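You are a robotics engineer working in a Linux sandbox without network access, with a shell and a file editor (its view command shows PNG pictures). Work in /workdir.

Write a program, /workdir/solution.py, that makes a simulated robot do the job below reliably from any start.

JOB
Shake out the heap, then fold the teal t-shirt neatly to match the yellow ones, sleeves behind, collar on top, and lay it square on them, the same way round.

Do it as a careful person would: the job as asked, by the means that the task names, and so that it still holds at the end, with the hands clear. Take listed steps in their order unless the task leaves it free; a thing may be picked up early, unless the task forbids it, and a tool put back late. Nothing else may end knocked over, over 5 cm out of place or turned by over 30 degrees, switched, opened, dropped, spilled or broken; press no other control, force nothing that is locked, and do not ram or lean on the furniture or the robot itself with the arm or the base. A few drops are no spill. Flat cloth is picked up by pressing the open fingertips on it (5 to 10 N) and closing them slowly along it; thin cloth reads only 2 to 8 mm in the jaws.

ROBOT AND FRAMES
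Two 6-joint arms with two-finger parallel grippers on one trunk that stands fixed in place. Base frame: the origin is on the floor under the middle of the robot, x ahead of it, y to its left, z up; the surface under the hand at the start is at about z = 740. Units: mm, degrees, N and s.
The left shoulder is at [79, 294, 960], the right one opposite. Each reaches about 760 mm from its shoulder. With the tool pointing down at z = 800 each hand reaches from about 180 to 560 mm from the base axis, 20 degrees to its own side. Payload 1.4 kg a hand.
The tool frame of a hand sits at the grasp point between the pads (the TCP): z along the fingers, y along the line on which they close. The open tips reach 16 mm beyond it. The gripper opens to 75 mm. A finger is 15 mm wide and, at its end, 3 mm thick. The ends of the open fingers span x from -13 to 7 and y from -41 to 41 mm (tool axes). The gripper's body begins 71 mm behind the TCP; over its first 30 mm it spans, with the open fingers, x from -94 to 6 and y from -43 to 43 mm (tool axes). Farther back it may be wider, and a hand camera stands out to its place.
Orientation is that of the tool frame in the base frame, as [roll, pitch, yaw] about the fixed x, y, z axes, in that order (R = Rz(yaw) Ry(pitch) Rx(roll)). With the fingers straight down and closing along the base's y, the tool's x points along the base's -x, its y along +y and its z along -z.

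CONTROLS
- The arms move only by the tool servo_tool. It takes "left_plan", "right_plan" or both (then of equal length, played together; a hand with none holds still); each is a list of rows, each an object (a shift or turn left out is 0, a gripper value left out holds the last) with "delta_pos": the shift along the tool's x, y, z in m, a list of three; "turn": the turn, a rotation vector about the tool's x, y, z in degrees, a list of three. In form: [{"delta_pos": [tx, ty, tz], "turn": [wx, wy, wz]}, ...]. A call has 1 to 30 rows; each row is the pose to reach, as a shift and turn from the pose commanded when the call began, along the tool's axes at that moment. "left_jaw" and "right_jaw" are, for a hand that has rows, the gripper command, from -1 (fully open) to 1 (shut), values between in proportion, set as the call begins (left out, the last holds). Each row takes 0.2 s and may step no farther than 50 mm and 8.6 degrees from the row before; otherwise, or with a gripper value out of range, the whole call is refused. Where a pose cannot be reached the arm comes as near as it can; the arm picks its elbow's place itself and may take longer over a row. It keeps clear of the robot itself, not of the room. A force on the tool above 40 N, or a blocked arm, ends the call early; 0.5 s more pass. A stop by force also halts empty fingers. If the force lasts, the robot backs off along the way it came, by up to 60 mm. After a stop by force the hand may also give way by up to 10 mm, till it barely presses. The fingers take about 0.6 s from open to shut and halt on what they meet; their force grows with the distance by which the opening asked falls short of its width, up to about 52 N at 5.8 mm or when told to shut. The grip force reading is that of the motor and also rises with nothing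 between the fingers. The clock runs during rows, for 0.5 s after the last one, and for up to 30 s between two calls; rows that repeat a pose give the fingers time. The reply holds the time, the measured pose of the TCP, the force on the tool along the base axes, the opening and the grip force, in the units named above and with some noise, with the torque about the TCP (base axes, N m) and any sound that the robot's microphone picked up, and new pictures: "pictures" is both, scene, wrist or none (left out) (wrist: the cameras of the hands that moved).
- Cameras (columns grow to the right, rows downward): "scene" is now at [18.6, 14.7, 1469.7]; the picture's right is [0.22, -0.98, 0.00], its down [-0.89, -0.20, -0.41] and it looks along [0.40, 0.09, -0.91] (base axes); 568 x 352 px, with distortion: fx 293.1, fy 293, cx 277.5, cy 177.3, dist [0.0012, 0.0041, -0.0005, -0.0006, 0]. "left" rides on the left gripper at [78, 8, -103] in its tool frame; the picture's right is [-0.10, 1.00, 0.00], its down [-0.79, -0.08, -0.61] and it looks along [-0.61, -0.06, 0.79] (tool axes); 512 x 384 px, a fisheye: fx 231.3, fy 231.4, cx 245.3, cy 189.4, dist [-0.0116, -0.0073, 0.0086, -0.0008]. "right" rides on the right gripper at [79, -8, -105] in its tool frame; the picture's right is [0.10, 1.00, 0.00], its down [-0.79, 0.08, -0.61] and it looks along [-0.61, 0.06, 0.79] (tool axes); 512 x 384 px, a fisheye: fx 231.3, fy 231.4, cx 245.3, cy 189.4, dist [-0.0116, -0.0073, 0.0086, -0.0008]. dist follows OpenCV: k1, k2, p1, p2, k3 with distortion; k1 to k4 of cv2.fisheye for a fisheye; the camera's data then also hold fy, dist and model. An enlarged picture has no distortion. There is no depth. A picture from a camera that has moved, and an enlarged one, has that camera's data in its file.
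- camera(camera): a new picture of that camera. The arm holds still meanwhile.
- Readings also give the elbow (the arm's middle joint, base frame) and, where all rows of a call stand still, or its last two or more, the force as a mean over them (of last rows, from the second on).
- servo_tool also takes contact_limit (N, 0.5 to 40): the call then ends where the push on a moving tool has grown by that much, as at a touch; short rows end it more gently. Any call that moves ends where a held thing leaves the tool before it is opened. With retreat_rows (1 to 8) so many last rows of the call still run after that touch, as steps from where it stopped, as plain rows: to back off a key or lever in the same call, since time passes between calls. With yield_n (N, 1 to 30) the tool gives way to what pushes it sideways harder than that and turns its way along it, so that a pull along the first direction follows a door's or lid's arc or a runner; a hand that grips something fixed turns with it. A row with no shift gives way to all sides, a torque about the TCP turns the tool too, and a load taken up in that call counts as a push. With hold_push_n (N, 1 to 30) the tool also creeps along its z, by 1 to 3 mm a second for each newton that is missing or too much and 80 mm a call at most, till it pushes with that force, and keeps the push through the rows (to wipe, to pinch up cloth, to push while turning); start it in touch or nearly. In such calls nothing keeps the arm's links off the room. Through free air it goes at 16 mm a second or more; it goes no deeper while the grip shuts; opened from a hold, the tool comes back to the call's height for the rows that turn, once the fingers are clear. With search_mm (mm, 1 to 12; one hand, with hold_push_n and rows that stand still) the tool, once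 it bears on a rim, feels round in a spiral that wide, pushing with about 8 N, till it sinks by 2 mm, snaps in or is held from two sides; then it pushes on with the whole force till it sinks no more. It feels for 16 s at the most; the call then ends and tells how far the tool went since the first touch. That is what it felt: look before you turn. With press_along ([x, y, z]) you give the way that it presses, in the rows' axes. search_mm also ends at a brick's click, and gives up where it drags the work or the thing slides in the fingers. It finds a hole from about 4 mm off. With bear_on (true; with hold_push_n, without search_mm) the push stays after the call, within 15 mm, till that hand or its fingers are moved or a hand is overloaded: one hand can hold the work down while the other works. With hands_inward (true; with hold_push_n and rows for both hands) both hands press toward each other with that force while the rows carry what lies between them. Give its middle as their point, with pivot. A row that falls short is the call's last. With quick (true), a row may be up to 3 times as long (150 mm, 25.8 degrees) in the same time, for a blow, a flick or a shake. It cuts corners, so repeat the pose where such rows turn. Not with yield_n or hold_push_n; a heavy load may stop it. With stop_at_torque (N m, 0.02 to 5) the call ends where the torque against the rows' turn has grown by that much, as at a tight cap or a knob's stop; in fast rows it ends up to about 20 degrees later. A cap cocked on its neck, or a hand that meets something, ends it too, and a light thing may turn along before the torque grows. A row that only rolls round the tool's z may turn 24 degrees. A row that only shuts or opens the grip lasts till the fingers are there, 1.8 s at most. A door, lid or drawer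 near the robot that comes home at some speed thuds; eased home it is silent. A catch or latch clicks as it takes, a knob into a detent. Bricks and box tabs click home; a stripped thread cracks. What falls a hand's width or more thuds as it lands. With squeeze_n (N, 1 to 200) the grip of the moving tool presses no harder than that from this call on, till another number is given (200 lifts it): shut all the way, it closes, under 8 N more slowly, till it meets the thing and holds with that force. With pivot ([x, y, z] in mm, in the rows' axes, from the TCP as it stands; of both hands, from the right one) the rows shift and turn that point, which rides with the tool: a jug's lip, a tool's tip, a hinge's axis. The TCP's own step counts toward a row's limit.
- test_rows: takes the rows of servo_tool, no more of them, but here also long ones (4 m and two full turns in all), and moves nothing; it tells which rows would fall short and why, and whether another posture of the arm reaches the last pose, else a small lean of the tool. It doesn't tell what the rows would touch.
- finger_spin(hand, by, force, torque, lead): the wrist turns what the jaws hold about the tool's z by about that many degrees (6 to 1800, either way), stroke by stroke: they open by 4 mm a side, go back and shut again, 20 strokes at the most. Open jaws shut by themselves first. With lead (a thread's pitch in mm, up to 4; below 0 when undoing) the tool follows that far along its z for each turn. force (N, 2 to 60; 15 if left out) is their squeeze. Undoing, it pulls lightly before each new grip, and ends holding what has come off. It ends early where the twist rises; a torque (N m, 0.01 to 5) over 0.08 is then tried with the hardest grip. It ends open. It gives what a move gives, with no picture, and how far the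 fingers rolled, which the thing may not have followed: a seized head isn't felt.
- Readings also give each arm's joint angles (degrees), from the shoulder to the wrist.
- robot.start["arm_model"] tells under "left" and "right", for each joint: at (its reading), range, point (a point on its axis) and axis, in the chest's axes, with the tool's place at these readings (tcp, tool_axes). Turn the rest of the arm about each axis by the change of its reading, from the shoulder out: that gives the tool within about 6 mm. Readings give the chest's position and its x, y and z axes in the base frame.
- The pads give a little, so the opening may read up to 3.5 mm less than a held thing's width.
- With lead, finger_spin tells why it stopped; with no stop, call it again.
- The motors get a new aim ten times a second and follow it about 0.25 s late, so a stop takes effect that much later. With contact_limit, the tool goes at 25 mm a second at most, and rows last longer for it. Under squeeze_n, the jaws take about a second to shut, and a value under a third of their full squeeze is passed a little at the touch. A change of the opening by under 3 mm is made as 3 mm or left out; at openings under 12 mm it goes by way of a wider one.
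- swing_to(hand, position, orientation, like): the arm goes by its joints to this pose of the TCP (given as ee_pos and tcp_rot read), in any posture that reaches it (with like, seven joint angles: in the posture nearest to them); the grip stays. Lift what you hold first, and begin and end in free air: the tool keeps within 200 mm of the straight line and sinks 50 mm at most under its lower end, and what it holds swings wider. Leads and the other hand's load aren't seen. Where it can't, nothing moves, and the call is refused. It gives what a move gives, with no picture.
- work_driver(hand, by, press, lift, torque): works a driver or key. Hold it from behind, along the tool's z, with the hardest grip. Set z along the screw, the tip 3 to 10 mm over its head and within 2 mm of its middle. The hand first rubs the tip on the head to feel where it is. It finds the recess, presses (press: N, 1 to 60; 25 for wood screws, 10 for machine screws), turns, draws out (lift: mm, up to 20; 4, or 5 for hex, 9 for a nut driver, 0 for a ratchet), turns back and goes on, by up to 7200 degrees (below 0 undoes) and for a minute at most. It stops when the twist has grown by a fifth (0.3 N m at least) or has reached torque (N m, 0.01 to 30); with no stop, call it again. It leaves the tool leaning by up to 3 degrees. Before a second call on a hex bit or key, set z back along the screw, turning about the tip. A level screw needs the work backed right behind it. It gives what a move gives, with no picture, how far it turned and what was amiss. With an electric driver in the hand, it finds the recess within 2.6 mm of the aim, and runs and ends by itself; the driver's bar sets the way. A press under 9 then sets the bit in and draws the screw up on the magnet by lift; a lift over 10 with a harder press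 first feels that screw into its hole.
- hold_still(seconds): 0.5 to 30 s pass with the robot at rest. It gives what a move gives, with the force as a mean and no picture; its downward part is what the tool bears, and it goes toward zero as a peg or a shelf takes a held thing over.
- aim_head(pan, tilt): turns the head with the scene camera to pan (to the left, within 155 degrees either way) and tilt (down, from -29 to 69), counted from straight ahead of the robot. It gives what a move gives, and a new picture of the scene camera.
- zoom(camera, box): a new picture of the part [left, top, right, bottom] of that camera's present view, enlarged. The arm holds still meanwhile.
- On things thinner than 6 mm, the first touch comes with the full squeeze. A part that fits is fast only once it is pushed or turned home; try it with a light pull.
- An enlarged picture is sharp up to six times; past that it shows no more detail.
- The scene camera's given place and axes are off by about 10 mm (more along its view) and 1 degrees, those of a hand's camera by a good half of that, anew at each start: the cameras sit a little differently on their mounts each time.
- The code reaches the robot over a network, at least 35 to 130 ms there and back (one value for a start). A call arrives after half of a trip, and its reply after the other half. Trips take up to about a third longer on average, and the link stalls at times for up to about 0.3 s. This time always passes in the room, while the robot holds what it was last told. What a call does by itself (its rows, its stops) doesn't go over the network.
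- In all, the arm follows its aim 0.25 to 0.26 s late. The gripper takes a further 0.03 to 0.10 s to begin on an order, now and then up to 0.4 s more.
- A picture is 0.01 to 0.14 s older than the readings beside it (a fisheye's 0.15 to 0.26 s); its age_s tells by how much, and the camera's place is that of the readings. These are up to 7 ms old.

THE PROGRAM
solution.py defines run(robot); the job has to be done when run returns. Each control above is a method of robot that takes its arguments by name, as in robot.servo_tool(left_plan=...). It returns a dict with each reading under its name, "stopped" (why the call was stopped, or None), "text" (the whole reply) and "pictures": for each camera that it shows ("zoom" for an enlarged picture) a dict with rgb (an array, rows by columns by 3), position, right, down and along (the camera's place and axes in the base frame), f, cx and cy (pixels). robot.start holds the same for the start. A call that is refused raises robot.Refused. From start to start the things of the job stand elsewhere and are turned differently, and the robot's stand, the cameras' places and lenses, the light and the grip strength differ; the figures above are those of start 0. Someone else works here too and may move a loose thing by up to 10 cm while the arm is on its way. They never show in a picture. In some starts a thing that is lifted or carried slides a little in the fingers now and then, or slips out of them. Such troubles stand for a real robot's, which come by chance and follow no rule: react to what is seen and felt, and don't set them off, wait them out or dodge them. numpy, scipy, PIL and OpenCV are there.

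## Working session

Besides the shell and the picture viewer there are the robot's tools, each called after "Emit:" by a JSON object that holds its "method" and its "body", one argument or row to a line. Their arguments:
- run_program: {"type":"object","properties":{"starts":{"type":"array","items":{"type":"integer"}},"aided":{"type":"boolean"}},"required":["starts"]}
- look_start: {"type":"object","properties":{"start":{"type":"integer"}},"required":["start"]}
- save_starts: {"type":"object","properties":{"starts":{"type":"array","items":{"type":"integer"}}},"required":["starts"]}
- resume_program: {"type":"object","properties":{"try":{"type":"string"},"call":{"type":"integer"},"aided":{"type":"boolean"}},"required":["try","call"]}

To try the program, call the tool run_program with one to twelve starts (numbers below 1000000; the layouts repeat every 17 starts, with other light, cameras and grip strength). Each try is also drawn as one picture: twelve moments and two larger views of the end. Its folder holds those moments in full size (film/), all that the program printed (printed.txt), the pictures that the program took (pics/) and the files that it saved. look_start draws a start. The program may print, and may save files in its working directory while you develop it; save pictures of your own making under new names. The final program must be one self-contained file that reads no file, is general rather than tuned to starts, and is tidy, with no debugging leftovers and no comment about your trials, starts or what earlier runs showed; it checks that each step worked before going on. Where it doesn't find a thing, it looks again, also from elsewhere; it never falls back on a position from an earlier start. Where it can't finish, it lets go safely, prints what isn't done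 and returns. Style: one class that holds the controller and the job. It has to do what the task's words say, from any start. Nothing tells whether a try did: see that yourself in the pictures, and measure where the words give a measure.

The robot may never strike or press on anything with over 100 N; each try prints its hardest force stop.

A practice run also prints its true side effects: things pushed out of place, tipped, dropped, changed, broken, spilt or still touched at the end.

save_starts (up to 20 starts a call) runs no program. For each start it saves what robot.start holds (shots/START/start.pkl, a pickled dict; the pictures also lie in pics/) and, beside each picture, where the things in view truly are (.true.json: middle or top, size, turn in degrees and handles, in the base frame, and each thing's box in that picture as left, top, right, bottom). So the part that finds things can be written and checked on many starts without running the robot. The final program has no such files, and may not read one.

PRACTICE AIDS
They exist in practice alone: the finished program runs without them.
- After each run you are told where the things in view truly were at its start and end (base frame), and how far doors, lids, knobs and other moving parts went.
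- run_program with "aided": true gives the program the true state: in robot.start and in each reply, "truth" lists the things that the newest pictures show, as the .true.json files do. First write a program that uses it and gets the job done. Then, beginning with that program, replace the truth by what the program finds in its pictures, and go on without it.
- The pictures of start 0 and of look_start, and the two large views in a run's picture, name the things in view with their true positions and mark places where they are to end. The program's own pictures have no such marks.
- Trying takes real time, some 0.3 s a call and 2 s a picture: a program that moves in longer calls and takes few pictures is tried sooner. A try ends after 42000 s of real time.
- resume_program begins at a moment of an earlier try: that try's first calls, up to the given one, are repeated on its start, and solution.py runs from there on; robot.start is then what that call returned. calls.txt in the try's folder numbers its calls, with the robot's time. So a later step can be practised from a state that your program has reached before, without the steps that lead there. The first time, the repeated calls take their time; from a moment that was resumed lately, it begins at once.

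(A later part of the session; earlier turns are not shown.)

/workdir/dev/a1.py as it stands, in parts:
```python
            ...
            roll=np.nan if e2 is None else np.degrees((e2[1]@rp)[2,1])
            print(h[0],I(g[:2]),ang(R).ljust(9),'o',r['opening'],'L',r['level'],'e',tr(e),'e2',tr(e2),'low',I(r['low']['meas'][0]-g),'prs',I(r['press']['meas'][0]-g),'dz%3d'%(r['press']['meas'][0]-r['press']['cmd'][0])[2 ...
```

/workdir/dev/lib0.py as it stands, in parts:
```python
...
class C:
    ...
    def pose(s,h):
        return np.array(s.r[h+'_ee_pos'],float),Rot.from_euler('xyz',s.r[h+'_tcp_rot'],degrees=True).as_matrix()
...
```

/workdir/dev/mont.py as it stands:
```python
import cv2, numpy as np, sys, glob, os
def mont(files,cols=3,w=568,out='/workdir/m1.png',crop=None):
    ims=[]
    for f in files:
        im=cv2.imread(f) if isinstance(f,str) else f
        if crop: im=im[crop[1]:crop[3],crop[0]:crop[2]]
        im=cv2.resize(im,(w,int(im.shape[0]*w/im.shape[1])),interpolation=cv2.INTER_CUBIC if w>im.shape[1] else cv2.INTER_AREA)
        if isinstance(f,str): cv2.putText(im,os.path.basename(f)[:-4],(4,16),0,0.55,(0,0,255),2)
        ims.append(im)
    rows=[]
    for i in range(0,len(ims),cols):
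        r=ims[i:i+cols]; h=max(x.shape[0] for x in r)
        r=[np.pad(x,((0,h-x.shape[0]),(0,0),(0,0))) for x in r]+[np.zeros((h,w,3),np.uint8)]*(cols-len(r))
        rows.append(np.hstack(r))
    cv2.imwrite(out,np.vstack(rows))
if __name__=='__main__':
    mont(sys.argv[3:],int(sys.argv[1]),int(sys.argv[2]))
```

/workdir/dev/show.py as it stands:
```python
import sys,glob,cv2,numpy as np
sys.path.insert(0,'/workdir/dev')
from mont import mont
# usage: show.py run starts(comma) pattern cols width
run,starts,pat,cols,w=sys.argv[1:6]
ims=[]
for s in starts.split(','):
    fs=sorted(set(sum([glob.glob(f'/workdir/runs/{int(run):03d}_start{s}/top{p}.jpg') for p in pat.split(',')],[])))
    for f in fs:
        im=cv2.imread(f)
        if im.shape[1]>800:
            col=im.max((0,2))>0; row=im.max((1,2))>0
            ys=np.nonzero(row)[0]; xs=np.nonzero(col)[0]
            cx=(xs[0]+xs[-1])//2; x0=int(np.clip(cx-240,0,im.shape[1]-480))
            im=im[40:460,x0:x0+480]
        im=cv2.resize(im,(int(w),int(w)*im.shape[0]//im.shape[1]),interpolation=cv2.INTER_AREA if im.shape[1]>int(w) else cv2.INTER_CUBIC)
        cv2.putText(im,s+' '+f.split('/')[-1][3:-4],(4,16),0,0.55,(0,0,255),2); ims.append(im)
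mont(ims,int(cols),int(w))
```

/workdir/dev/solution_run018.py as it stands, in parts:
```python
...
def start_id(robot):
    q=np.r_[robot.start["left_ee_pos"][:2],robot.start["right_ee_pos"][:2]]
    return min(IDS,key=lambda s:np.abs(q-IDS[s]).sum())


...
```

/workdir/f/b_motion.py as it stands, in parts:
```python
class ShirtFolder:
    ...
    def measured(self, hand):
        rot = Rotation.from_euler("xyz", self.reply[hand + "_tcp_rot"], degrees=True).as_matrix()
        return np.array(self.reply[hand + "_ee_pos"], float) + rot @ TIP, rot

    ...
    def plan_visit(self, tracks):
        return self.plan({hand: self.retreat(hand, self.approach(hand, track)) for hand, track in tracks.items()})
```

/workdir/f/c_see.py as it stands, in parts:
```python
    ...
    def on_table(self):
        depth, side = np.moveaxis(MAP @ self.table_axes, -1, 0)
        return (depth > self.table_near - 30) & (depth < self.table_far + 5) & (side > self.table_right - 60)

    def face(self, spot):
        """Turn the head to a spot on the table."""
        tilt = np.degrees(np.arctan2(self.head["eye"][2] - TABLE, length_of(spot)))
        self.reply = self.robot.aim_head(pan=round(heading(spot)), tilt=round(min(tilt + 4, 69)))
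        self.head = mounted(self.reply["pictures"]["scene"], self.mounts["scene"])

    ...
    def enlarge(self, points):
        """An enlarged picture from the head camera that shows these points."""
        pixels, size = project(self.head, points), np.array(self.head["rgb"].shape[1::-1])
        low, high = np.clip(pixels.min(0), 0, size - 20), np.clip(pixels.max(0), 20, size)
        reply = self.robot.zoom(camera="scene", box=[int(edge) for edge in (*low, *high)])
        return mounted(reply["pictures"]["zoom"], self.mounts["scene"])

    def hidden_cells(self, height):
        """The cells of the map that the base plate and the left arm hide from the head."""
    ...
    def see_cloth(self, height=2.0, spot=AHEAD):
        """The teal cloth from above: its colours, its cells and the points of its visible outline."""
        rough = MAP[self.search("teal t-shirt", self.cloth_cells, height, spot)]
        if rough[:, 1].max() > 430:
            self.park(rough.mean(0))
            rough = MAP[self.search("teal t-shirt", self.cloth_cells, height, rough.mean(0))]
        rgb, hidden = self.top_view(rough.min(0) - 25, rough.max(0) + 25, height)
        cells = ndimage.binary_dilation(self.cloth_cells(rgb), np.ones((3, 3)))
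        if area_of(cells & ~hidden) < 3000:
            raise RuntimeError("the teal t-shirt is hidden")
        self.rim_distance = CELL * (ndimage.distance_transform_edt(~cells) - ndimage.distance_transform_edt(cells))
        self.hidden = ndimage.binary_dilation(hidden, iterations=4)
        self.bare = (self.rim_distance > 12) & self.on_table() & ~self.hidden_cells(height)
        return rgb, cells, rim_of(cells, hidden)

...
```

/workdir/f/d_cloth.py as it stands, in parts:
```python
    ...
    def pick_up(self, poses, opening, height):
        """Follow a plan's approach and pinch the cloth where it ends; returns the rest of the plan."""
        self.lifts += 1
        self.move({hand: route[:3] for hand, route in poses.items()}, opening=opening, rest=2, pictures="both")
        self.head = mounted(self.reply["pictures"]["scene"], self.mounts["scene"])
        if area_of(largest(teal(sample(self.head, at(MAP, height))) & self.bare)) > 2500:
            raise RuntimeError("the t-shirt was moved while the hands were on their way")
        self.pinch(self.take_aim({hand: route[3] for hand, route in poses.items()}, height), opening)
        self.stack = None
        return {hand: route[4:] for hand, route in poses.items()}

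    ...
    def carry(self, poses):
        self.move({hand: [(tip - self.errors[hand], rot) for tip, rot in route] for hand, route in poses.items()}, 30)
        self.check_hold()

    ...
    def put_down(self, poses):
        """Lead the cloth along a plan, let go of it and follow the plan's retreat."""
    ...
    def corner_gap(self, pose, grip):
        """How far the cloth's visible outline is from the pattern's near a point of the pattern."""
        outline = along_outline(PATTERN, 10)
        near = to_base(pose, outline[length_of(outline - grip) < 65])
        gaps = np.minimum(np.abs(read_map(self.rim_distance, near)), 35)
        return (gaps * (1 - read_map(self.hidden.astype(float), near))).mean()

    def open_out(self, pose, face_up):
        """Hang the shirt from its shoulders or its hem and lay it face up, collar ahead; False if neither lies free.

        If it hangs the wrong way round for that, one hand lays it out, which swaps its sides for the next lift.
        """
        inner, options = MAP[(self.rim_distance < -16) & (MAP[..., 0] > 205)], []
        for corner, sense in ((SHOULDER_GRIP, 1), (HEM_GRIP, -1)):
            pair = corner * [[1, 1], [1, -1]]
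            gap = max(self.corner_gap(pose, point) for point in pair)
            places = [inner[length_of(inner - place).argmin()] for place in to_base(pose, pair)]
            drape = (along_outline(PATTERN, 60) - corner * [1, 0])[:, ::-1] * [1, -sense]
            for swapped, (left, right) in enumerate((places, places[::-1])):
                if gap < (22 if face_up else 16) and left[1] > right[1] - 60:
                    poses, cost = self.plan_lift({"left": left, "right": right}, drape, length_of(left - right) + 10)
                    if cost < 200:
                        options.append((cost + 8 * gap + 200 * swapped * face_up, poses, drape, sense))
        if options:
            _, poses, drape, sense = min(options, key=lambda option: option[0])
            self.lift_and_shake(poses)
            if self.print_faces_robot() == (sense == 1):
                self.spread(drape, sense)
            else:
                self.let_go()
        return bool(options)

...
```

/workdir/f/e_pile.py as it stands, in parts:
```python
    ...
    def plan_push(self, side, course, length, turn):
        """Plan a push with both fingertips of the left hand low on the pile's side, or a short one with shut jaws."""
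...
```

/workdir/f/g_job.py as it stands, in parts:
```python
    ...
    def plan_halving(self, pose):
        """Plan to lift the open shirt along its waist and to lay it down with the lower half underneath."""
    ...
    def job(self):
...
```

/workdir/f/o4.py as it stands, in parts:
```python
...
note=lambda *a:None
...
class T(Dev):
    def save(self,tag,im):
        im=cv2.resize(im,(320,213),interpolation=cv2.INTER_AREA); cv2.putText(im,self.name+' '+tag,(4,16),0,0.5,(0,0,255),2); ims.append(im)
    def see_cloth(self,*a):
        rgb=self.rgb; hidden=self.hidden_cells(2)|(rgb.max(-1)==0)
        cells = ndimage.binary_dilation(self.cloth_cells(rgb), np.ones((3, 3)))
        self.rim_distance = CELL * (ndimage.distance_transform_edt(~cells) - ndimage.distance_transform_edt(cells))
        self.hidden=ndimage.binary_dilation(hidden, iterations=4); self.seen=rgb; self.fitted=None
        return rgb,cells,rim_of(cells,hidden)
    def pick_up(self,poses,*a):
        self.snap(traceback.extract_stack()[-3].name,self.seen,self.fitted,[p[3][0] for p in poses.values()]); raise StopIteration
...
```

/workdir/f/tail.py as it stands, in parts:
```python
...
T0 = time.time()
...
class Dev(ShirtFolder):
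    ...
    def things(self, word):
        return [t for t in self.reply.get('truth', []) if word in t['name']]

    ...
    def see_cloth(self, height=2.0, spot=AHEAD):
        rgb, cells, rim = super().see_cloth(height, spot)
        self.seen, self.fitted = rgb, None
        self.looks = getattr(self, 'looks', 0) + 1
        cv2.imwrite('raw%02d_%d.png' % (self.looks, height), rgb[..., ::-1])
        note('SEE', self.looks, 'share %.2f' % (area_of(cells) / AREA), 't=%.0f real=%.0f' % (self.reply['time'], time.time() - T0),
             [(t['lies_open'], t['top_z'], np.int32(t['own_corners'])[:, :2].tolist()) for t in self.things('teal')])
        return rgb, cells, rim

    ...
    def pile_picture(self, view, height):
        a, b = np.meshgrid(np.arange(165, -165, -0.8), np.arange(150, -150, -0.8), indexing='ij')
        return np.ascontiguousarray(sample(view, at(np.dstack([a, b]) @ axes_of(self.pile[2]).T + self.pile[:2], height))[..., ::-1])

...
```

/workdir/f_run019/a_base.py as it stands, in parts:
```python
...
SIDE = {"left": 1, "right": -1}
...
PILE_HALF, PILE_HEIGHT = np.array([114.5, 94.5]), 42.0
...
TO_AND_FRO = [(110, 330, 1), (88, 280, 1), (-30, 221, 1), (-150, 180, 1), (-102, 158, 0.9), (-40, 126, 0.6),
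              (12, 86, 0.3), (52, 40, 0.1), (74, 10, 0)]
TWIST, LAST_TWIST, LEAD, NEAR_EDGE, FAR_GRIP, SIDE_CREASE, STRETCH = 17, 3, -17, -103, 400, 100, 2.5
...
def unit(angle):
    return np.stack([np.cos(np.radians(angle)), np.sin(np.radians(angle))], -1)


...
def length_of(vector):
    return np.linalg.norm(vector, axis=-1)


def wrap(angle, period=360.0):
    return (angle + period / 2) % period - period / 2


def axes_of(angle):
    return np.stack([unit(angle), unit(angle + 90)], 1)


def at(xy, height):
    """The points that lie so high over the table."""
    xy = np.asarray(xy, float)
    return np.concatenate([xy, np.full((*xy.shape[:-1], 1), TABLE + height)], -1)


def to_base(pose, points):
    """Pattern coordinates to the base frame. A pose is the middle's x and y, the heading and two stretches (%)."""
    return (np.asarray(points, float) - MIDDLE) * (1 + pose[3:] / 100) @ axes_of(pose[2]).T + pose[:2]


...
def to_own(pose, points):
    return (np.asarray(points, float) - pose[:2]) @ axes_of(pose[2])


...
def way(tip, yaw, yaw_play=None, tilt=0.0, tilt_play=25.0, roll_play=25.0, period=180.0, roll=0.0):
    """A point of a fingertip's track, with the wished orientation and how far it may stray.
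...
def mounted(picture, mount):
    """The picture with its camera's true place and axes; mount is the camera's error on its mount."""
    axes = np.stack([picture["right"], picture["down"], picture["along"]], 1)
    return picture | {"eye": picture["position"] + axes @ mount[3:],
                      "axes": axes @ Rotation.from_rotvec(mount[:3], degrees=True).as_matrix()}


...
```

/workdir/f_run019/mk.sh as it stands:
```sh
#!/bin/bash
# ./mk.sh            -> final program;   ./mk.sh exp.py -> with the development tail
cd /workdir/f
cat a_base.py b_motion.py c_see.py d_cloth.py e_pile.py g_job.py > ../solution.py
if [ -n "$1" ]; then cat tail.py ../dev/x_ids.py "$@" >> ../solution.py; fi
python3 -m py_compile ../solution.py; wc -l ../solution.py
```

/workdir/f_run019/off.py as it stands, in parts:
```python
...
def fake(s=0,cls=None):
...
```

View /workdir/m1.png

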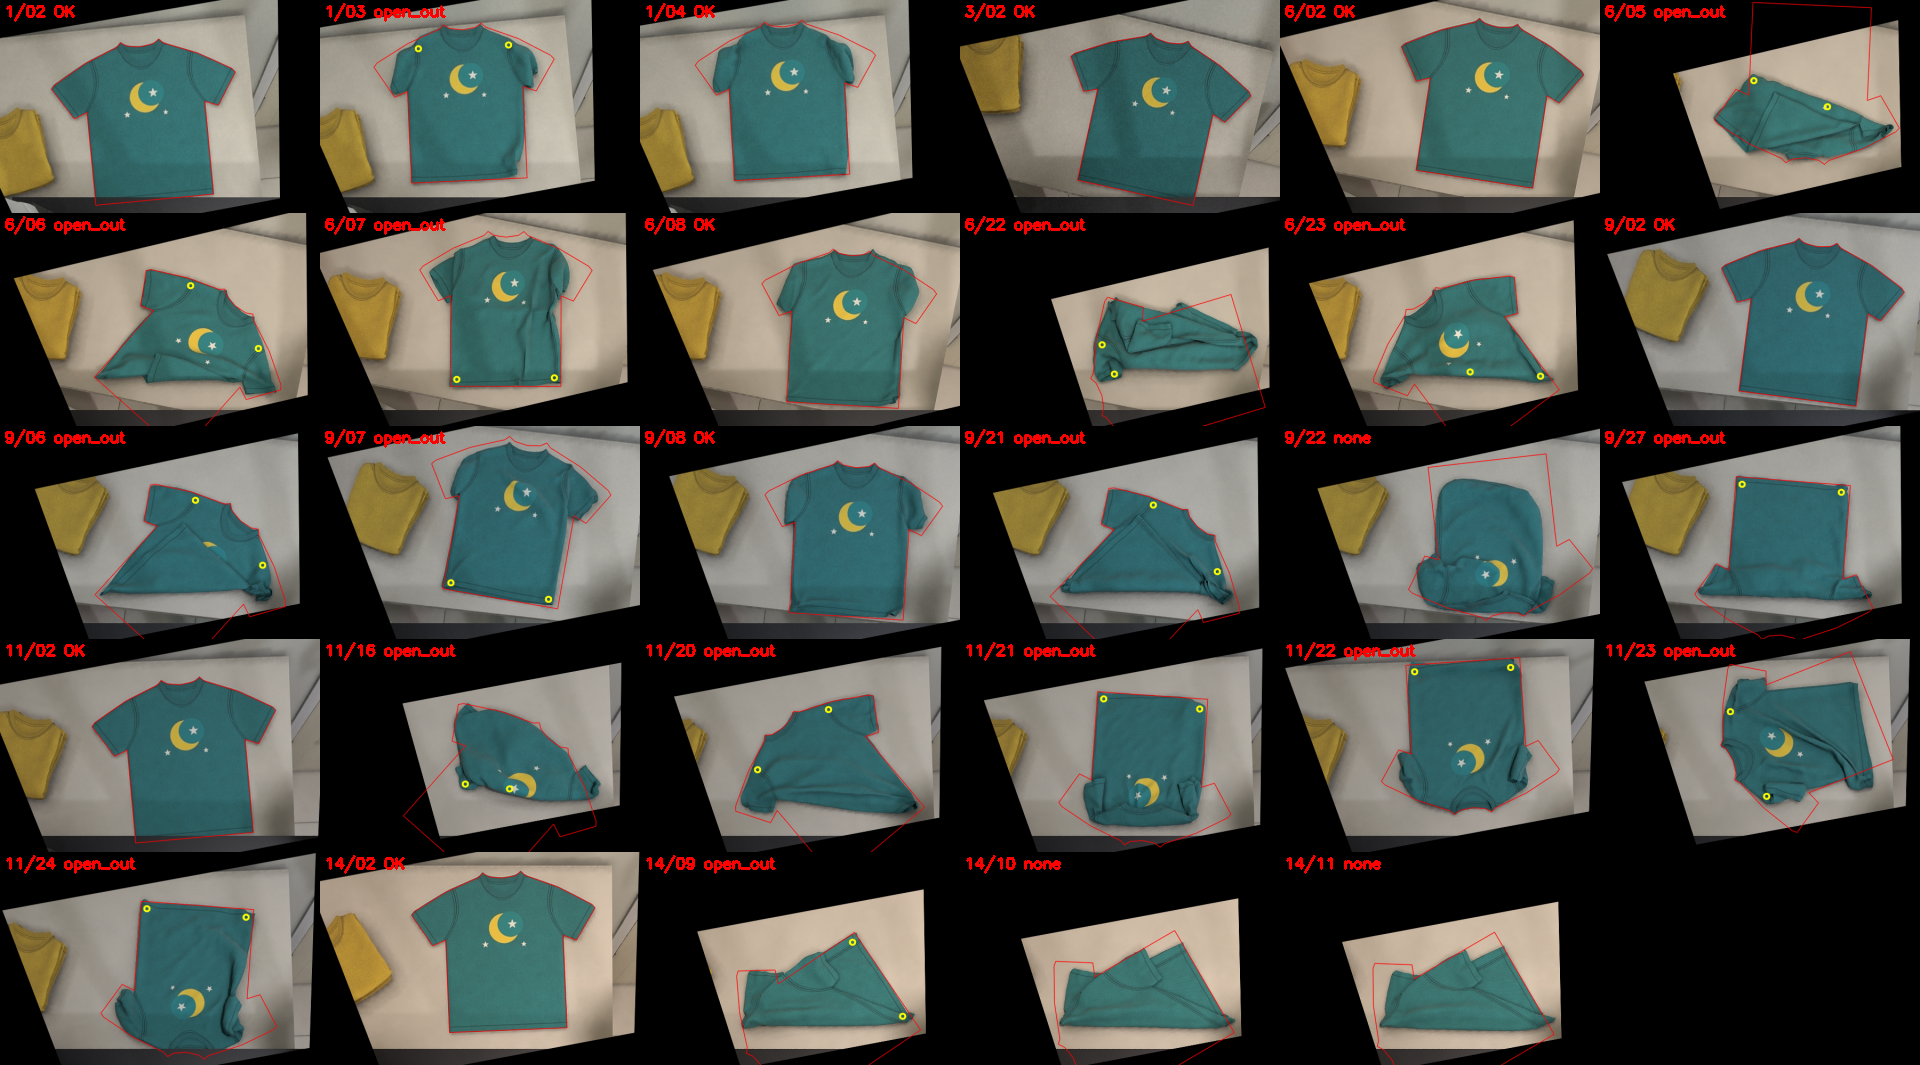

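```bash
cd /workdir/f && cat > ed.py <<'EOF'
def sub(fn, a, b):
    s=open(fn).read(); assert s.count(a)==1,(fn,a,s.count(a)); open(fn,'w').write(s.replace(a,b))
EOF
python3 - <<'EOF'
from ed import sub
sub('c_see.py','''        self.hidden = ndimage.binary_dilation(hidden, iterations=4)
        self.bare = (self.rim_distance > 12) & self.on_table() & ~self.hidden_cells(height)''','''        self.hidden = ndimage.binary_dilation(self.hidden_cells(height), iterations=4)
        self.bare = (self.rim_distance > 12) & self.on_table() & ~self.hidden''')
sub('d_cloth.py','''            gap = max(self.corner_gap(pose, point) for point in pair)
            places = [inner[length_of(inner - place).argmin()] for place in to_base(pose, pair)]
''','''            places = [inner[length_of(inner - place).argmin()] for place in to_base(pose, pair)]
            gap = max(*(self.corner_gap(pose, point) for point in pair), *length_of(places - to_base(pose, pair)) / 1.5)
''')
sub('o4.py','ndimage.binary_dilation(hidden, iterations=4)','ndimage.binary_dilation(self.hidden_cells(2), iterations=4)')
EOF
cat > x20.py <<'EOF'


class Exp(Dev):
    def tracks(self, pose, crease, pinch=(18, -12), carry=(25, -5), play=(12, 12), twist=17, lead=-17, stretch=2.5, du=20, far=400, zig=TO_AND_FRO, top=380, **rest):
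        ends = {"right": crease[1] + du, "left": far}
        middle = np.mean(list(ends.values()))
        first, pile = to_base(pose, (middle, SIDE_CREASE)), self.pile
        lay = []
        for across, height, share in zig:
            corner = pile[:2] + axes_of(pile[2]) @ [middle - crease.mean() + NEAR_EDGE + lead * share, -PILE_HALF[1]]
            place = corner + (across + PILE_HALF[1]) * unit(pile[2] + 90 + twist * share)
            lay.append((place, pile[2] + twist * share + LAST_TWIST * (1 - share), PILE_HEIGHT + height))
        start, turn = lay[0][0], wrap(lay[0][1] - pose[2])
        path = [(first, pose[2], height) for height in (70, 180, 320)]
        path += [(first + (start - first) * s, pose[2] + turn * s, top) for s in (1 / 3, 2 / 3)]
        tracks = {}
        for hand, tilt, tilt2, pl in zip(("right", "left"), pinch, carry, play):
            tracks[hand] = [way(at(to_base(pose, (ends[hand], SIDE_CREASE)), 1), pose[2], 8, tilt, 3, 1)]
            for place, angle, height in path + lay:
                tip = at(place + (ends[hand] - middle + stretch * SIDE[hand]) * unit(angle), height)
                tracks[hand].append(way(tip, angle, 12, tilt2, pl, 40 if height > PILE_HEIGHT + 30 else 20))
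        return self.plan_visit(tracks)

    def shot(self, tag):
        self.reply = self.robot.servo_tool(right_plan=[{}], left_plan=[{}], pictures='both')
        P = self.reply['pictures']
        self.head = mounted(P['scene'], self.mounts['scene'])
        pile = self.pile
        im = self.pile_picture(self.enlarge(at(pile[:2] + 220 * unit(np.arange(0, 360, 30)), 55)), 55)
        ims = [cv2.resize(im, (349, 384))] + [P[h]['rgb'][..., ::-1] for h in ('right', 'left')]
        self.save(tag, np.hstack(ims))
        slabs = sorted(self.things('yellow'), key=lambda t: -t['centre'][2])
        if slabs:
            pile = np.r_[slabs[0]['centre'][:2], slabs[0]['yaw'] + 90]
        rel = lambda p: np.r_[to_own(pile, p[:2]), p[2] - 782].round().astype(int)
        for t in self.things('teal'):
            note('SHOT', tag, 'r', rel(self.measured('right')[0]), 'l', rel(self.measured('left')[0]), 'centre', rel(t['centre']), 'neck', rel(t['neck']), 'corners', *[rel(c) for c in t['own_corners']],
                 'w %.1f %.1f' % (self.reply['right_width'], self.reply['left_width']), 'real %.0f' % (time.time() - T0))

    def lay_on_pile(self, pose, crease):
        part = lambda poses, a, b: {h: r[a:b] for h, r in poses.items()}
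        self.face(self.pile[:2])
        plans = [self.tracks(pose, crease, **k)[0] for k in self.variants]
        self.pick_up(plans[0], 60, 4.0)
        self.carry(part(plans[0], 4, 9))
        for i, (k, poses) in enumerate(zip(self.variants, plans)):
            note('CYCLE', i, k)
            if i:
                self.carry({h: [r[15], r[11]] for h, r in poses.items()})
            self.carry(part(poses, 9, 10))
            self.shot('c%dhang' % i)
            self.carry(part(poses, 10, 13))
            self.shot('c%dzig' % i)
            self.carry(part(poses, 13, 18))
            self.shot('c%dend' % i)
        self.put_down(part(poses, 17, None))

    def return_pile(self):
        if self.full:
            super().return_pile()


def run(robot):
    global MOST_LIFTS, MOST_GOES
    c = Exp(robot)
    sid = start_id(robot)
    A = dict()
    B = dict(pinch=(35, -12), carry=(28, -5), play=(8, 12))
    C = dict(pinch=(40, -20), carry=(25, 0), play=(8, 12))
    base = {0: A, 8: A, 13: B, 4: B, 10: B, 3: B, 6: C, 9: C, 14: C}.get(sid, B)
    c.variants = [base, base | dict(lead=-4), base | dict(lead=-10, stretch=8)]
    c.full = sid in (13, 3, 16, 33, 50)
    MOST_LIFTS, MOST_GOES = 3, 2
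    if sid % 17 == 16:
        MOST_LIFTS, c.variants = 7, [B]
    note('VARIANT', c.variants)
    c.job()
EOF
./mk.sh x20.py; cat > o5.py <<'EOF'
exec(open('off.py').read())
A = dict()
B = dict(pinch=(35, -12), carry=(28, -5), play=(8, 12))
C = dict(pinch=(40, -20), carry=(25, 0), play=(8, 12))
c=fake(0,Exp)
for pile in ([465,268,17],[440,255,11]):
    c.pile=np.array(pile,float)
    for k in (A,B,C):
        c.tracks(np.array([378,-130,54,0,0.]),np.array([216,216.]),**k)
for p in ([411,6,-12],[396,130,5],[450,23,4]):
    c.plan_halving(np.r_[p,0,0.])
for s in (15,0,3):
    c=fake(s,Exp); c.pile=c.home-[40,0,0]; c.plan_push(0,3,38,2)
EOF
python3 o5.py
```

```text
1530 ../solution.py
  plan 73 r 54/20/0 54/25/0 54/25/10 54/30/20 47/35/30 31/40/40 24/50/50 24/40/50 34/35/40 34/30/30 33/25/30 28/25/30 24/30/30 21/35/30 20/40/30 20/40/30 20/30/20 20/25/10 | l 54/-10/0 54/-5/0 54/-5/-10 54/-5/-20 47/0/-30 41/5/-40 44/10/-40 44/0/-40 34/-5/-40 34/-5/-40 33/0/-30 28/0/-20 24/0/-10 21/0/-10 20/0/0 20/5/0 20/10/0 20/10/0
  plan 74 r 54/35/0 54/30/0 54/30/10 54/30/20 37/30/30 31/35/50 14/35/60 24/35/60 34/30/50 34/30/40 33/30/30 28/30/30 24/30/30 21/35/30 20/40/30 20/40/30 20/30/20 20/25/10 | l 54/-10/0 54/-5/0 54/-5/-10 54/-5/-20 47/0/-30 41/5/-40 44/10/-40 44/0/-40 34/-5/-40 34/-5/-40 33/0/-30 28/0/-20 24/0/-10 21/0/-10 20/0/0 20/5/0 20/10/0 20/10/0
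  plan 78 r 54/40/0 54/30/0 54/30/10 54/25/20 37/30/30 31/35/50 14/35/60 24/30/60 34/30/50 34/30/40 33/25/40 28/25/40 24/25/40 21/30/40 10/30/40 0/30/40 0/25/30 0/25/20 | l 54/-20/0 54/-5/0 54/0/-10 54/0/-20 47/5/-30 41/5/-40 44/10/-40 34/10/-40 34/5/-30 34/5/-30 33/5/-20 28/5/-10 24/0/-10 21/0/-10 20/0/0 20/5/0 20/10/0 20/10/0
  plan 67 r 54/20/0 54/25/0 54/25/10 54/25/20 45/30/30 27/35/40 18/40/60 18/35/50 28/30/40 28/25/30 27/25/30 22/25/30 18/25/30 15/30/30 14/35/30 14/40/30 14/30/20 14/25/10 | l 54/-10/0 54/-5/0 54/-5/-10 54/-5/-20 55/-5/-30 47/0/-40 38/15/-40 38/5/-40 28/0/-30 28/0/-30 27/0/-20 22/0/-10 18/0/0 15/0/0 14/0/0 14/5/0 14/10/0 14/10/0
  plan 67 r 54/35/0 54/30/0 54/30/10 54/30/20 45/30/30 27/35/40 18/40/60 18/35/50 28/30/40 28/30/30 27/30/30 22/30/30 18/30/30 15/30/30 14/35/30 14/40/30 14/30/20 14/25/10 | l 54/-10/0 54/-5/0 54/-5/-10 54/-5/-20 55/-5/-30 47/0/-40 38/15/-40 38/5/-40 28/0/-30 28/0/-30 27/0/-20 22/0/-10 18/0/0 15/0/0 14/0/0 14/5/0 14/10/0 14/10/0
  plan 68 r 54/40/0 54/30/0 54/30/10 54/25/20 45/30/30 27/30/50 8/30/60 18/30/50 28/25/40 28/25/30 27/25/30 22/25/30 18/25/30 15/30/30 14/35/30 14/40/30 14/30/20 14/25/10 | l 54/-20/0 54/-5/0 54/0/-10 54/0/-20 45/5/-30 37/10/-40 38/15/-40 38/5/-40 28/0/-30 28/0/-30 27/0/-20 22/0/-10 18/0/0 15/0/0 14/0/0 14/5/0 14/10/0 14/10/0
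  plan 58 l -102/5/0 -102/5/0 -102/5/0 -102/5/10 -80/5/10 -57/5/10 -35/10/0 -35/5/0 -35/0/0 -35/0/0 -35/0/0 -35/-5/0 -35/0/0 -35/5/0 -35/5/0 | r 78/0/0 78/0/0 78/0/-10 78/0/-20 100/0/-30 123/0/-40 135/0/-50 135/5/-40 125/0/-20 125/-5/-10 125/-10/0 125/-10/0 105/-5/0 85/0/0 75/-5/0
  plan 48 l -85/5/0 -85/5/0 -85/5/0 -85/5/10 -68/5/10 -52/5/10 -35/10/0 -35/5/0 -35/0/0 -35/0/0 -35/0/0 -35/-5/0 -35/0/0 -35/5/0 -35/5/0 | r -75/-15/0 -75/-15/0 -75/-15/0 -75/-10/10 -68/-5/20 -52/0/40 -35/5/60 -35/5/50 -35/5/30 -35/5/20 -35/5/10 -35/5/0 -35/5/0 -35/10/0 -35/10/0
  plan 39 l -86/5/0 -86/5/0 -86/5/0 -86/10/10 -69/10/10 -52/10/0 -35/10/0 -35/5/0 -35/0/0 -35/0/0 -35/0/0 -35/-5/0 -35/0/0 -35/5/0 -35/5/0 | r -86/-5/0 -86/-5/0 -86/-5/10 -86/-5/20 -69/0/30 -52/0/40 -35/5/60 -35/5/50 -35/5/30 -35/5/20 -35/5/10 -35/5/0 -35/5/0 -35/10/0 -35/10/0
  plan 2025 l 161/-35/10 161/-25/10 163/-35/10 163/-25/10 143/-20/10 143/-10/0 143/-5/0
  plan 134 l 11/45/20 11/45/20 3/40/0 3/15/0 3/15/0 3/15/0 3/15/0
  plan 30 l -79/-25/30 -79/-20/40 -77/-10/40 -77/-5/40 -77/0/20 -77/5/10 -67/5/10
  push [ 0  3 38  2] cost 40 opening 0 -77/-10/40
  plan 1531 l -137/-40/-20 -127/-35/-10 -125/-35/-10 -125/-35/-10 -105/-25/-10 -95/-20/-10 -85/-15/-10
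  plan 50 l 33/20/10 33/35/10 35/40/0 35/40/0 35/25/0 35/20/0 35/20/0
  plan 16 l -47/-20/40 -57/-15/40 -55/-5/40 -55/0/40 -55/5/20 -55/10/10 -55/10/10
  push [ 0  3 38  2] cost 26 opening 0 -55/-5/40
  plan 1996 l 162/-30/10 162/-25/10 164/-25/10 164/-20/10 144/-15/10 144/-5/10 144/0/0
  plan 173 l 2/-10/0 2/0/10 4/30/0 4/10/0 4/10/0 4/10/0 4/10/0
  plan 40 l -68/-35/30 -78/-20/30 -76/-10/40 -76/-5/40 -76/0/20 -76/5/10 -66/5/10
  push [ 0  3 38  2] cost 50 opening 0 -76/-10/40
```

Emit:
{"method": "run_program", "body": {
  "starts": [0,8,13,4,10,3,6,9,14,16,33,50],
  "aided": true
}}

```text
start 0: the program ran to its end; ended at 152 s after 87 calls; force stops 0; side effects: tee pile was pushed out of place; picture: runs/020_start0/film.png
truly, at the start (base frame, mm): teal t-shirt middle [461.0, 77.0, 742.0], its own corners (two of the hem, then the upper outer ends) [[220.0, 230.0, 742.0], [239.0, -102.0, 742.0], [589.0, -169.0, 743.0], [561.0, 335.0, 743.0]], the middle of its top edge [663.0, 88.0, 742.0], 100% lying open; folded yellow t-shirt middle [441.0, 492.0, 771.0], turned -57.0 degrees; folded yellow t-shirt middle [448.0, 497.0, 750.0], turned -60.0 degrees
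truly, at the end (base frame, mm): teal t-shirt middle [461.0, 260.0, 793.0], its own corners (two of the hem, then the upper outer ends) [[556.0, 334.0, 783.0], [553.0, 252.0, 783.0], [484.0, 293.0, 783.0], [476.0, 226.0, 791.0]], the middle of its top edge [562.0, 305.0, 787.0], 28% lying open; folded yellow t-shirt middle [470.0, 278.0, 771.0], turned -81.0 degrees; folded yellow t-shirt middle [481.0, 286.0, 750.0], turned -83.0 degrees; tea towel middle [-61.0, 650.0, 913.0], its own corners [[116.0, 552.0, 911.0], [113.0, 556.0, 913.0], [107.0, 555.0, 914.0], [102.0, 554.0, 916.0]], 27% lying open
truly, parts that move: blender speed dial turns from 0 (shut) to 120 (open) degrees: 0 at the start, 0 to 0 on the way, 0 at the end
Not done with the t-shirt: the pile is not back in its place

start 8: the program ran to its end; ended at 150 s after 87 calls; force stops 0; side effects: tee pile was pushed out of place; picture: runs/020_start8/film.png
truly, at the start (base frame, mm): teal t-shirt middle [469.0, 25.0, 742.0], its own corners (two of the hem, then the upper outer ends) [[226.0, 174.0, 742.0], [250.0, -158.0, 742.0], [601.0, -218.0, 742.0], [565.0, 285.0, 743.0]], the middle of its top edge [671.0, 40.0, 742.0], 100% lying open; folded yellow t-shirt middle [420.0, 485.0, 771.0], turned -75.0 degrees; folded yellow t-shirt middle [430.0, 497.0, 750.0], turned -78.0 degrees
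truly, at the end (base frame, mm): teal t-shirt middle [445.0, 257.0, 794.0], its own corners (two of the hem, then the upper outer ends) [[535.0, 346.0, 783.0], [505.0, 255.0, 787.0], [460.0, 312.0, 783.0], [493.0, 248.0, 791.0]], the middle of its top edge [561.0, 273.0, 781.0], 29% lying open; folded yellow t-shirt middle [444.0, 267.0, 771.0], turned -86.0 degrees; folded yellow t-shirt middle [454.0, 272.0, 750.0], turned -88.0 degrees; tea towel middle [-36.0, 629.0, 913.0], its own corners [[137.0, 526.0, 911.0], [135.0, 530.0, 913.0], [129.0, 529.0, 914.0], [124.0, 529.0, 916.0]], 27% lying open; washing basket middle [421.0, 842.0, 782.0], turned -86.0 degrees
truly, parts that move: blender speed dial turns from 0 (shut) to 120 (open) degrees: 0 at the start, 0 to 0 on the way, 0 at the end
Not done with the t-shirt: the pile is not back in its place

start 13: the program ran to its end; ended at 210 s after 127 calls; force stops 1, the hardest at 40 N; side effects: none; picture: runs/020_start13/film.png
truly, at the start (base frame, mm): teal t-shirt middle [432.0, 109.0, 742.0], its own corners (two of the hem, then the upper outer ends) [[181.0, 243.0, 742.0], [224.0, -87.0, 742.0], [579.0, -127.0, 743.0], [513.0, 374.0, 743.0]], the middle of its top edge [633.0, 135.0, 742.0], 100% lying open; folded yellow t-shirt middle [245.0, 500.0, 771.0], turned -70.0 degrees; folded yellow t-shirt middle [253.0, 514.0, 750.0], turned -73.0 degrees
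truly, at the end (base frame, mm): teal t-shirt middle [244.0, 492.0, 792.0], its own corners (two of the hem, then the upper outer ends) [[320.0, 547.0, 783.0], [332.0, 493.0, 784.0], [259.0, 542.0, 783.0], [272.0, 465.0, 790.0]], the middle of its top edge [348.0, 534.0, 777.0], 29% lying open; folded yellow t-shirt middle [240.0, 489.0, 771.0], turned -74.0 degrees; folded yellow t-shirt middle [253.0, 497.0, 750.0], turned -73.0 degrees
Trouble: stopped in row 2 (left hand): the force on the tool passed its limit at 40 N (the readings are from after the stop); the commanded pose is now the measured one
The t-shirt lies folded on the pile.

start 4: the program ran to its end; ended at 147 s after 87 calls; force stops 0; side effects: tee pile was pushed out of place; picture: runs/020_start4/film.png
truly, at the start (base frame, mm): teal t-shirt middle [468.0, 53.0, 742.0], its own corners (two of the hem, then the upper outer ends) [[232.0, 213.0, 742.0], [241.0, -119.0, 742.0], [590.0, -196.0, 743.0], [576.0, 308.0, 743.0]], the middle of its top edge [671.0, 59.0, 742.0], 100% lying open; folded yellow t-shirt middle [389.0, 464.0, 771.0], turned -82.0 degrees; folded yellow t-shirt middle [400.0, 473.0, 750.0], turned -85.0 degrees
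truly, at the end (base frame, mm): teal t-shirt middle [447.0, 253.0, 793.0], its own corners (two of the hem, then the upper outer ends) [[519.0, 308.0, 783.0], [543.0, 255.0, 783.0], [460.0, 305.0, 783.0], [465.0, 225.0, 793.0]], the middle of its top edge [554.0, 301.0, 778.0], 30% lying open; folded yellow t-shirt middle [444.0, 254.0, 771.0], turned -70.0 degrees; folded yellow t-shirt middle [453.0, 266.0, 750.0], turned -73.0 degrees; tea towel middle [-16.0, 658.0, 913.0], its own corners [[156.0, 553.0, 911.0], [154.0, 557.0, 913.0], [147.0, 556.0, 914.0], [143.0, 556.0, 916.0]], 27% lying open
truly, parts that move: blender speed dial turns from 0 (shut) to 120 (open) degrees: 0 at the start, 0 to 0 on the way, 0 at the end
Not done with the t-shirt: the pile is not back in its place

start 10: the program ran to its end; ended at 146 s after 84 calls; force stops 0; side effects: tee pile was pushed out of place; picture: runs/020_start10/film.png
truly, at the start (base frame, mm): teal t-shirt middle [436.0, -10.0, 742.0], its own corners (two of the hem, then the upper outer ends) [[247.0, 204.0, 742.0], [173.0, -121.0, 742.0], [491.0, -281.0, 743.0], [604.0, 211.0, 743.0]], the middle of its top edge [633.0, -55.0, 742.0], 100% lying open; folded yellow t-shirt middle [529.0, 467.0, 771.0], turned -120.0 degrees; folded yellow t-shirt middle [539.0, 465.0, 750.0], turned -122.0 degrees
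truly, at the end (base frame, mm): teal t-shirt middle [447.0, 264.0, 792.0], its own corners (two of the hem, then the upper outer ends) [[537.0, 309.0, 783.0], [525.0, 235.0, 785.0], [483.0, 297.0, 783.0], [462.0, 240.0, 787.0]], the middle of its top edge [567.0, 279.0, 783.0], 31% lying open; tea towel middle [154.0, 720.0, 913.0], its own corners [[291.0, 571.0, 911.0], [290.0, 576.0, 913.0], [283.0, 576.0, 914.0], [279.0, 578.0, 916.0]], 27% lying open; folded yellow t-shirt middle [455.0, 268.0, 771.0], turned -83.0 degrees; folded yellow t-shirt middle [466.0, 275.0, 750.0], turned -86.0 degrees; blender speed dial middle [263.0, 920.0, 995.0], turned to 0.0 degrees (shut 0.0, open 120.0)
truly, parts that move: blender speed dial turns from 0 (shut) to 120 (open) degrees: 0 at the start, 0 to 0 on the way, 0 at the end
Not done with the t-shirt: the pile is not back in its place

start 3: the program ran to its end; ended at 171 s after 108 calls; force stops 0; side effects: none; picture: runs/020_start3/film.png
truly, at the start (base frame, mm): teal t-shirt middle [427.0, 3.0, 742.0], its own corners (two of the hem, then the upper outer ends) [[237.0, 215.0, 742.0], [165.0, -110.0, 742.0], [485.0, -268.0, 743.0], [594.0, 224.0, 743.0]], the middle of its top edge [625.0, -41.0, 742.0], 100% lying open; folded yellow t-shirt middle [530.0, 452.0, 771.0], turned -88.0 degrees; folded yellow t-shirt middle [542.0, 461.0, 750.0], turned -91.0 degrees
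truly, at the end (base frame, mm): teal t-shirt middle [516.0, 439.0, 792.0], its own corners (two of the hem, then the upper outer ends) [[613.0, 482.0, 783.0], [609.0, 434.0, 783.0], [537.0, 483.0, 783.0], [518.0, 413.0, 787.0]], the middle of its top edge [624.0, 462.0, 792.0], 29% lying open; tea towel middle [122.0, 718.0, 913.0], its own corners [[258.0, 568.0, 911.0], [257.0, 573.0, 913.0], [251.0, 574.0, 914.0], [246.0, 575.0, 916.0]], 27% lying open; folded yellow t-shirt middle [525.0, 451.0, 771.0], turned -85.0 degrees; folded yellow t-shirt middle [532.0, 453.0, 750.0], turned -86.0 degrees; blender speed dial middle [232.0, 917.0, 995.0], turned to 0.0 degrees (shut 0.0, open 120.0)
truly, parts that move: blender speed dial turns from 0 (shut) to 120 (open) degrees: 0 at the start, 0 to 0 on the way, 0 at the end
The t-shirt lies folded on the pile.

start 6: the program ran to its end; ended at 146 s after 84 calls; force stops 0; side effects: tee pile was pushed out of place; picture: runs/020_start6/film.png
truly, at the start (base frame, mm): teal t-shirt middle [467.0, -36.0, 742.0], its own corners (two of the hem, then the upper outer ends) [[263.0, 163.0, 742.0], [213.0, -166.0, 742.0], [542.0, -303.0, 743.0], [618.0, 196.0, 743.0]], the middle of its top edge [667.0, -67.0, 742.0], 100% lying open; folded yellow t-shirt middle [439.0, 417.0, 771.0], turned -98.0 degrees; folded yellow t-shirt middle [451.0, 420.0, 750.0], turned -101.0 degrees
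truly, at the end (base frame, mm): teal t-shirt middle [430.0, 263.0, 793.0], its own corners (two of the hem, then the upper outer ends) [[522.0, 299.0, 783.0], [514.0, 241.0, 784.0], [465.0, 309.0, 783.0], [439.0, 232.0, 790.0]], the middle of its top edge [544.0, 275.0, 783.0], 29% lying open; tea towel middle [123.0, 665.0, 913.0], its own corners [[264.0, 520.0, 911.0], [263.0, 525.0, 913.0], [256.0, 526.0, 914.0], [252.0, 527.0, 916.0]], 27% lying open; folded yellow t-shirt middle [435.0, 257.0, 771.0], turned -83.0 degrees; folded yellow t-shirt middle [445.0, 267.0, 750.0], turned -86.0 degrees
truly, parts that move: blender speed dial turns from 0 (shut) to 120 (open) degrees: 0 at the start, 0 to 0 on the way, 0 at the end
Not done with the t-shirt: the pile is not back in its place

start 9: the program ran to its end; ended at 143 s after 84 calls; force stops 0; side effects: tee pile was pushed out of place; picture: runs/020_start9/film.png
truly, at the start (base frame, mm): teal t-shirt middle [451.0, -39.0, 742.0], its own corners (two of the hem, then the upper outer ends) [[243.0, 156.0, 742.0], [200.0, -174.0, 742.0], [532.0, -304.0, 743.0], [598.0, 196.0, 743.0]], the middle of its top edge [652.0, -65.0, 742.0], 100% lying open; folded yellow t-shirt middle [499.0, 355.0, 771.0], turned -112.0 degrees; folded yellow t-shirt middle [508.0, 354.0, 750.0], turned -115.0 degrees
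truly, at the end (base frame, mm): teal t-shirt middle [453.0, 277.0, 793.0], its own corners (two of the hem, then the upper outer ends) [[525.0, 293.0, 783.0], [525.0, 266.0, 793.0], [472.0, 329.0, 783.0], [464.0, 250.0, 791.0]], the middle of its top edge [573.0, 271.0, 774.0], 28% lying open; tea towel middle [89.0, 612.0, 913.0], its own corners [[242.0, 480.0, 911.0], [240.0, 485.0, 913.0], [234.0, 484.0, 914.0], [229.0, 485.0, 916.0]], 27% lying open; folded yellow t-shirt middle [452.0, 287.0, 771.0], turned -93.0 degrees; folded yellow t-shirt middle [464.0, 292.0, 750.0], turned -96.0 degrees; washing basket middle [576.0, 742.0, 782.0], turned -96.0 degrees; blender middle [183.0, 915.0, 985.0], turned -6.0 degrees
truly, parts that move: blender speed dial turns from 0 (shut) to 120 (open) degrees: 0 at the start, 0 to 0 on the way, 0 at the end
Not done with the t-shirt: the pile is not back in its place

start 14: the program ran to its end; ended at 146 s after 84 calls; force stops 0; side effects: tee pile was pushed out of place; picture: runs/020_start14/film.png
truly, at the start (base frame, mm): teal t-shirt middle [474.0, 26.0, 742.0], its own corners (two of the hem, then the upper outer ends) [[235.0, 183.0, 742.0], [249.0, -150.0, 742.0], [599.0, -221.0, 743.0], [578.0, 283.0, 743.0]], the middle of its top edge [676.0, 34.0, 742.0], 100% lying open; folded yellow t-shirt middle [429.0, 460.0, 771.0], turned -55.0 degrees; folded yellow t-shirt middle [434.0, 466.0, 750.0], turned -58.0 degrees
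truly, at the end (base frame, mm): teal t-shirt middle [431.0, 261.0, 792.0], its own corners (two of the hem, then the upper outer ends) [[506.0, 329.0, 783.0], [498.0, 259.0, 786.0], [434.0, 292.0, 783.0], [452.0, 242.0, 789.0]], the middle of its top edge [533.0, 319.0, 783.0], 31% lying open; folded yellow t-shirt middle [452.0, 254.0, 771.0], turned -63.0 degrees; tea towel middle [-2.0, 636.0, 913.0], its own corners [[165.0, 523.0, 911.0], [163.0, 527.0, 913.0], [156.0, 526.0, 914.0], [152.0, 526.0, 916.0]], 27% lying open; folded yellow t-shirt middle [459.0, 259.0, 750.0], turned -66.0 degrees; washing basket middle [468.0, 821.0, 782.0], turned -90.0 degrees; blender speed dial middle [57.0, 855.0, 995.0], turned to 0.0 degrees (shut 0.0, open 120.0)
truly, parts that move: blender speed dial turns from 0 (shut) to 120 (open) degrees: 0 at the start, 0 to 0 on the way, 0 at the end
Not done with the t-shirt: the pile is not back in its place

start 16: the program ran to its end; ended at 329 s after 159 calls; force stops 0; side effects: none; picture: runs/020_start16/film.png
truly, at the start (base frame, mm): teal t-shirt middle [322.0, -147.0, 772.0], its own corners (two of the hem, then the upper outer ends) [[244.0, -135.0, 741.0], [316.0, -141.0, 741.0], [350.0, -253.0, 741.0], [284.0, -60.0, 741.0]], the middle of its top edge [400.0, -186.0, 745.0], 20% lying open; folded yellow t-shirt middle [566.0, 278.0, 771.0], turned -81.0 degrees
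truly, at the end (base frame, mm): teal t-shirt middle [561.0, 276.0, 794.0], its own corners (two of the hem, then the upper outer ends) [[649.0, 351.0, 783.0], [652.0, 273.0, 783.0], [559.0, 299.0, 783.0], [585.0, 276.0, 786.0]], the middle of its top edge [666.0, 309.0, 786.0], 30% lying open; tea towel middle [123.0, 664.0, 913.0], its own corners [[262.0, 518.0, 911.0], [262.0, 523.0, 913.0], [255.0, 524.0, 914.0], [250.0, 525.0, 916.0]], 27% lying open; blender speed dial middle [227.0, 866.0, 995.0], turned to 0.0 degrees (shut 0.0, open 120.0); folded yellow t-shirt middle [565.0, 280.0, 771.0], turned -75.0 degrees; folded yellow t-shirt middle [558.0, 278.0, 750.0], turned -77.0 degrees
truly, parts that move: blender speed dial turns from 0 (shut) to 120 (open) degrees: 0 at the start, 0 to 0 on the way, 0 at the end; top kitchen unit drawer slides from 0 (shut) to 475 (open) mm: 0 at the start, 0 to 0 on the way, 0 at the end
The t-shirt lies folded on the pile.

start 33: the program ran to its end; ended at 276 s after 119 calls; force stops 0; side effects: none; picture: runs/020_start33/film.png
truly, at the start (base frame, mm): teal t-shirt middle [322.0, -147.0, 772.0], its own corners (two of the hem, then the upper outer ends) [[244.0, -135.0, 741.0], [316.0, -141.0, 741.0], [350.0, -253.0, 741.0], [284.0, -60.0, 741.0]], the middle of its top edge [400.0, -186.0, 745.0], 20% lying open; folded yellow t-shirt middle [566.0, 278.0, 771.0], turned -81.0 degrees; folded yellow t-shirt middle [576.0, 285.0, 750.0], turned -84.0 degrees
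truly, at the end (base frame, mm): teal t-shirt middle [372.0, -12.0, 754.0], its own corners (two of the hem, then the upper outer ends) [[390.0, 103.0, 741.0], [369.0, -4.0, 741.0], [338.0, -277.0, 761.0], [361.0, 182.0, 741.0]], the middle of its top edge [280.0, -36.0, 742.0], 39% lying open; tea towel middle [123.0, 664.0, 913.0], its own corners [[262.0, 518.0, 911.0], [262.0, 523.0, 913.0], [255.0, 524.0, 914.0], [250.0, 525.0, 916.0]], 27% lying open; folded yellow t-shirt middle [566.0, 278.0, 771.0], turned -81.0 degrees; folded yellow t-shirt middle [576.0, 285.0, 750.0], turned -84.0 degrees; top kitchen unit drawer middle [1.0, 770.0, 787.0], slid to 0.0 (shut 0.0, open 475.0)
truly, parts that move: blender speed dial turns from 0 (shut) to 120 (open) degrees: 0 at the start, 0 to 0 on the way, 0 at the end; top kitchen unit drawer slides from 0 (shut) to 475 (open) mm: 0 at the start, 0 to 0 on the way, 0 at the end
Trouble: the t-shirt would not lie open
Not done with the t-shirt: it is not folded

start 50: the program ran to its end; ended at 273 s after 120 calls; force stops 0; side effects: none; picture: runs/020_start50/film.png
truly, at the start (base frame, mm): teal t-shirt middle [322.0, -147.0, 772.0], its own corners (two of the hem, then the upper outer ends) [[244.0, -135.0, 741.0], [316.0, -141.0, 741.0], [350.0, -253.0, 741.0], [284.0, -60.0, 741.0]], the middle of its top edge [400.0, -186.0, 745.0], 20% lying open; folded yellow t-shirt middle [566.0, 278.0, 771.0], turned -81.0 degrees
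truly, at the end (base frame, mm): teal t-shirt middle [376.0, -40.0, 753.0], its own corners (two of the hem, then the upper outer ends) [[404.0, 5.0, 752.0], [440.0, 110.0, 742.0], [476.0, 153.0, 755.0], [358.0, -292.0, 759.0]], the middle of its top edge [356.0, -52.0, 767.0], 41% lying open; tea towel middle [123.0, 664.0, 913.0], its own corners [[262.0, 518.0, 911.0], [262.0, 523.0, 913.0], [255.0, 524.0, 914.0], [250.0, 525.0, 916.0]], 27% lying open; folded yellow t-shirt middle [566.0, 278.0, 771.0], turned -81.0 degrees; folded yellow t-shirt middle [576.0, 285.0, 750.0], turned -84.0 degrees; top kitchen unit drawer middle [0.0, 770.0, 787.0], slid to 0.0 (shut 0.0, open 475.0)
truly, parts that move: blender speed dial turns from 0 (shut) to 120 (open) degrees: 0 at the start, 0 to 0 on the way, 0 at the end; top kitchen unit drawer slides from 0 (shut) to 475 (open) mm: 0 at the start, 0 to 0 on the way, 0 at the end
Trouble: the t-shirt would not lie open
Not done with the t-shirt: it is not folded
```

```bash
cd /workdir; python3 dev/show.py 20 0,8,13,4,10,3,6,9,14,16 '*laid*' 5 320; cp m1.png m2.png; python3 dev/show.py 20 16,33,50 '*_out,*_hang?,*halve' 6 320
```

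```text
(no output)
```

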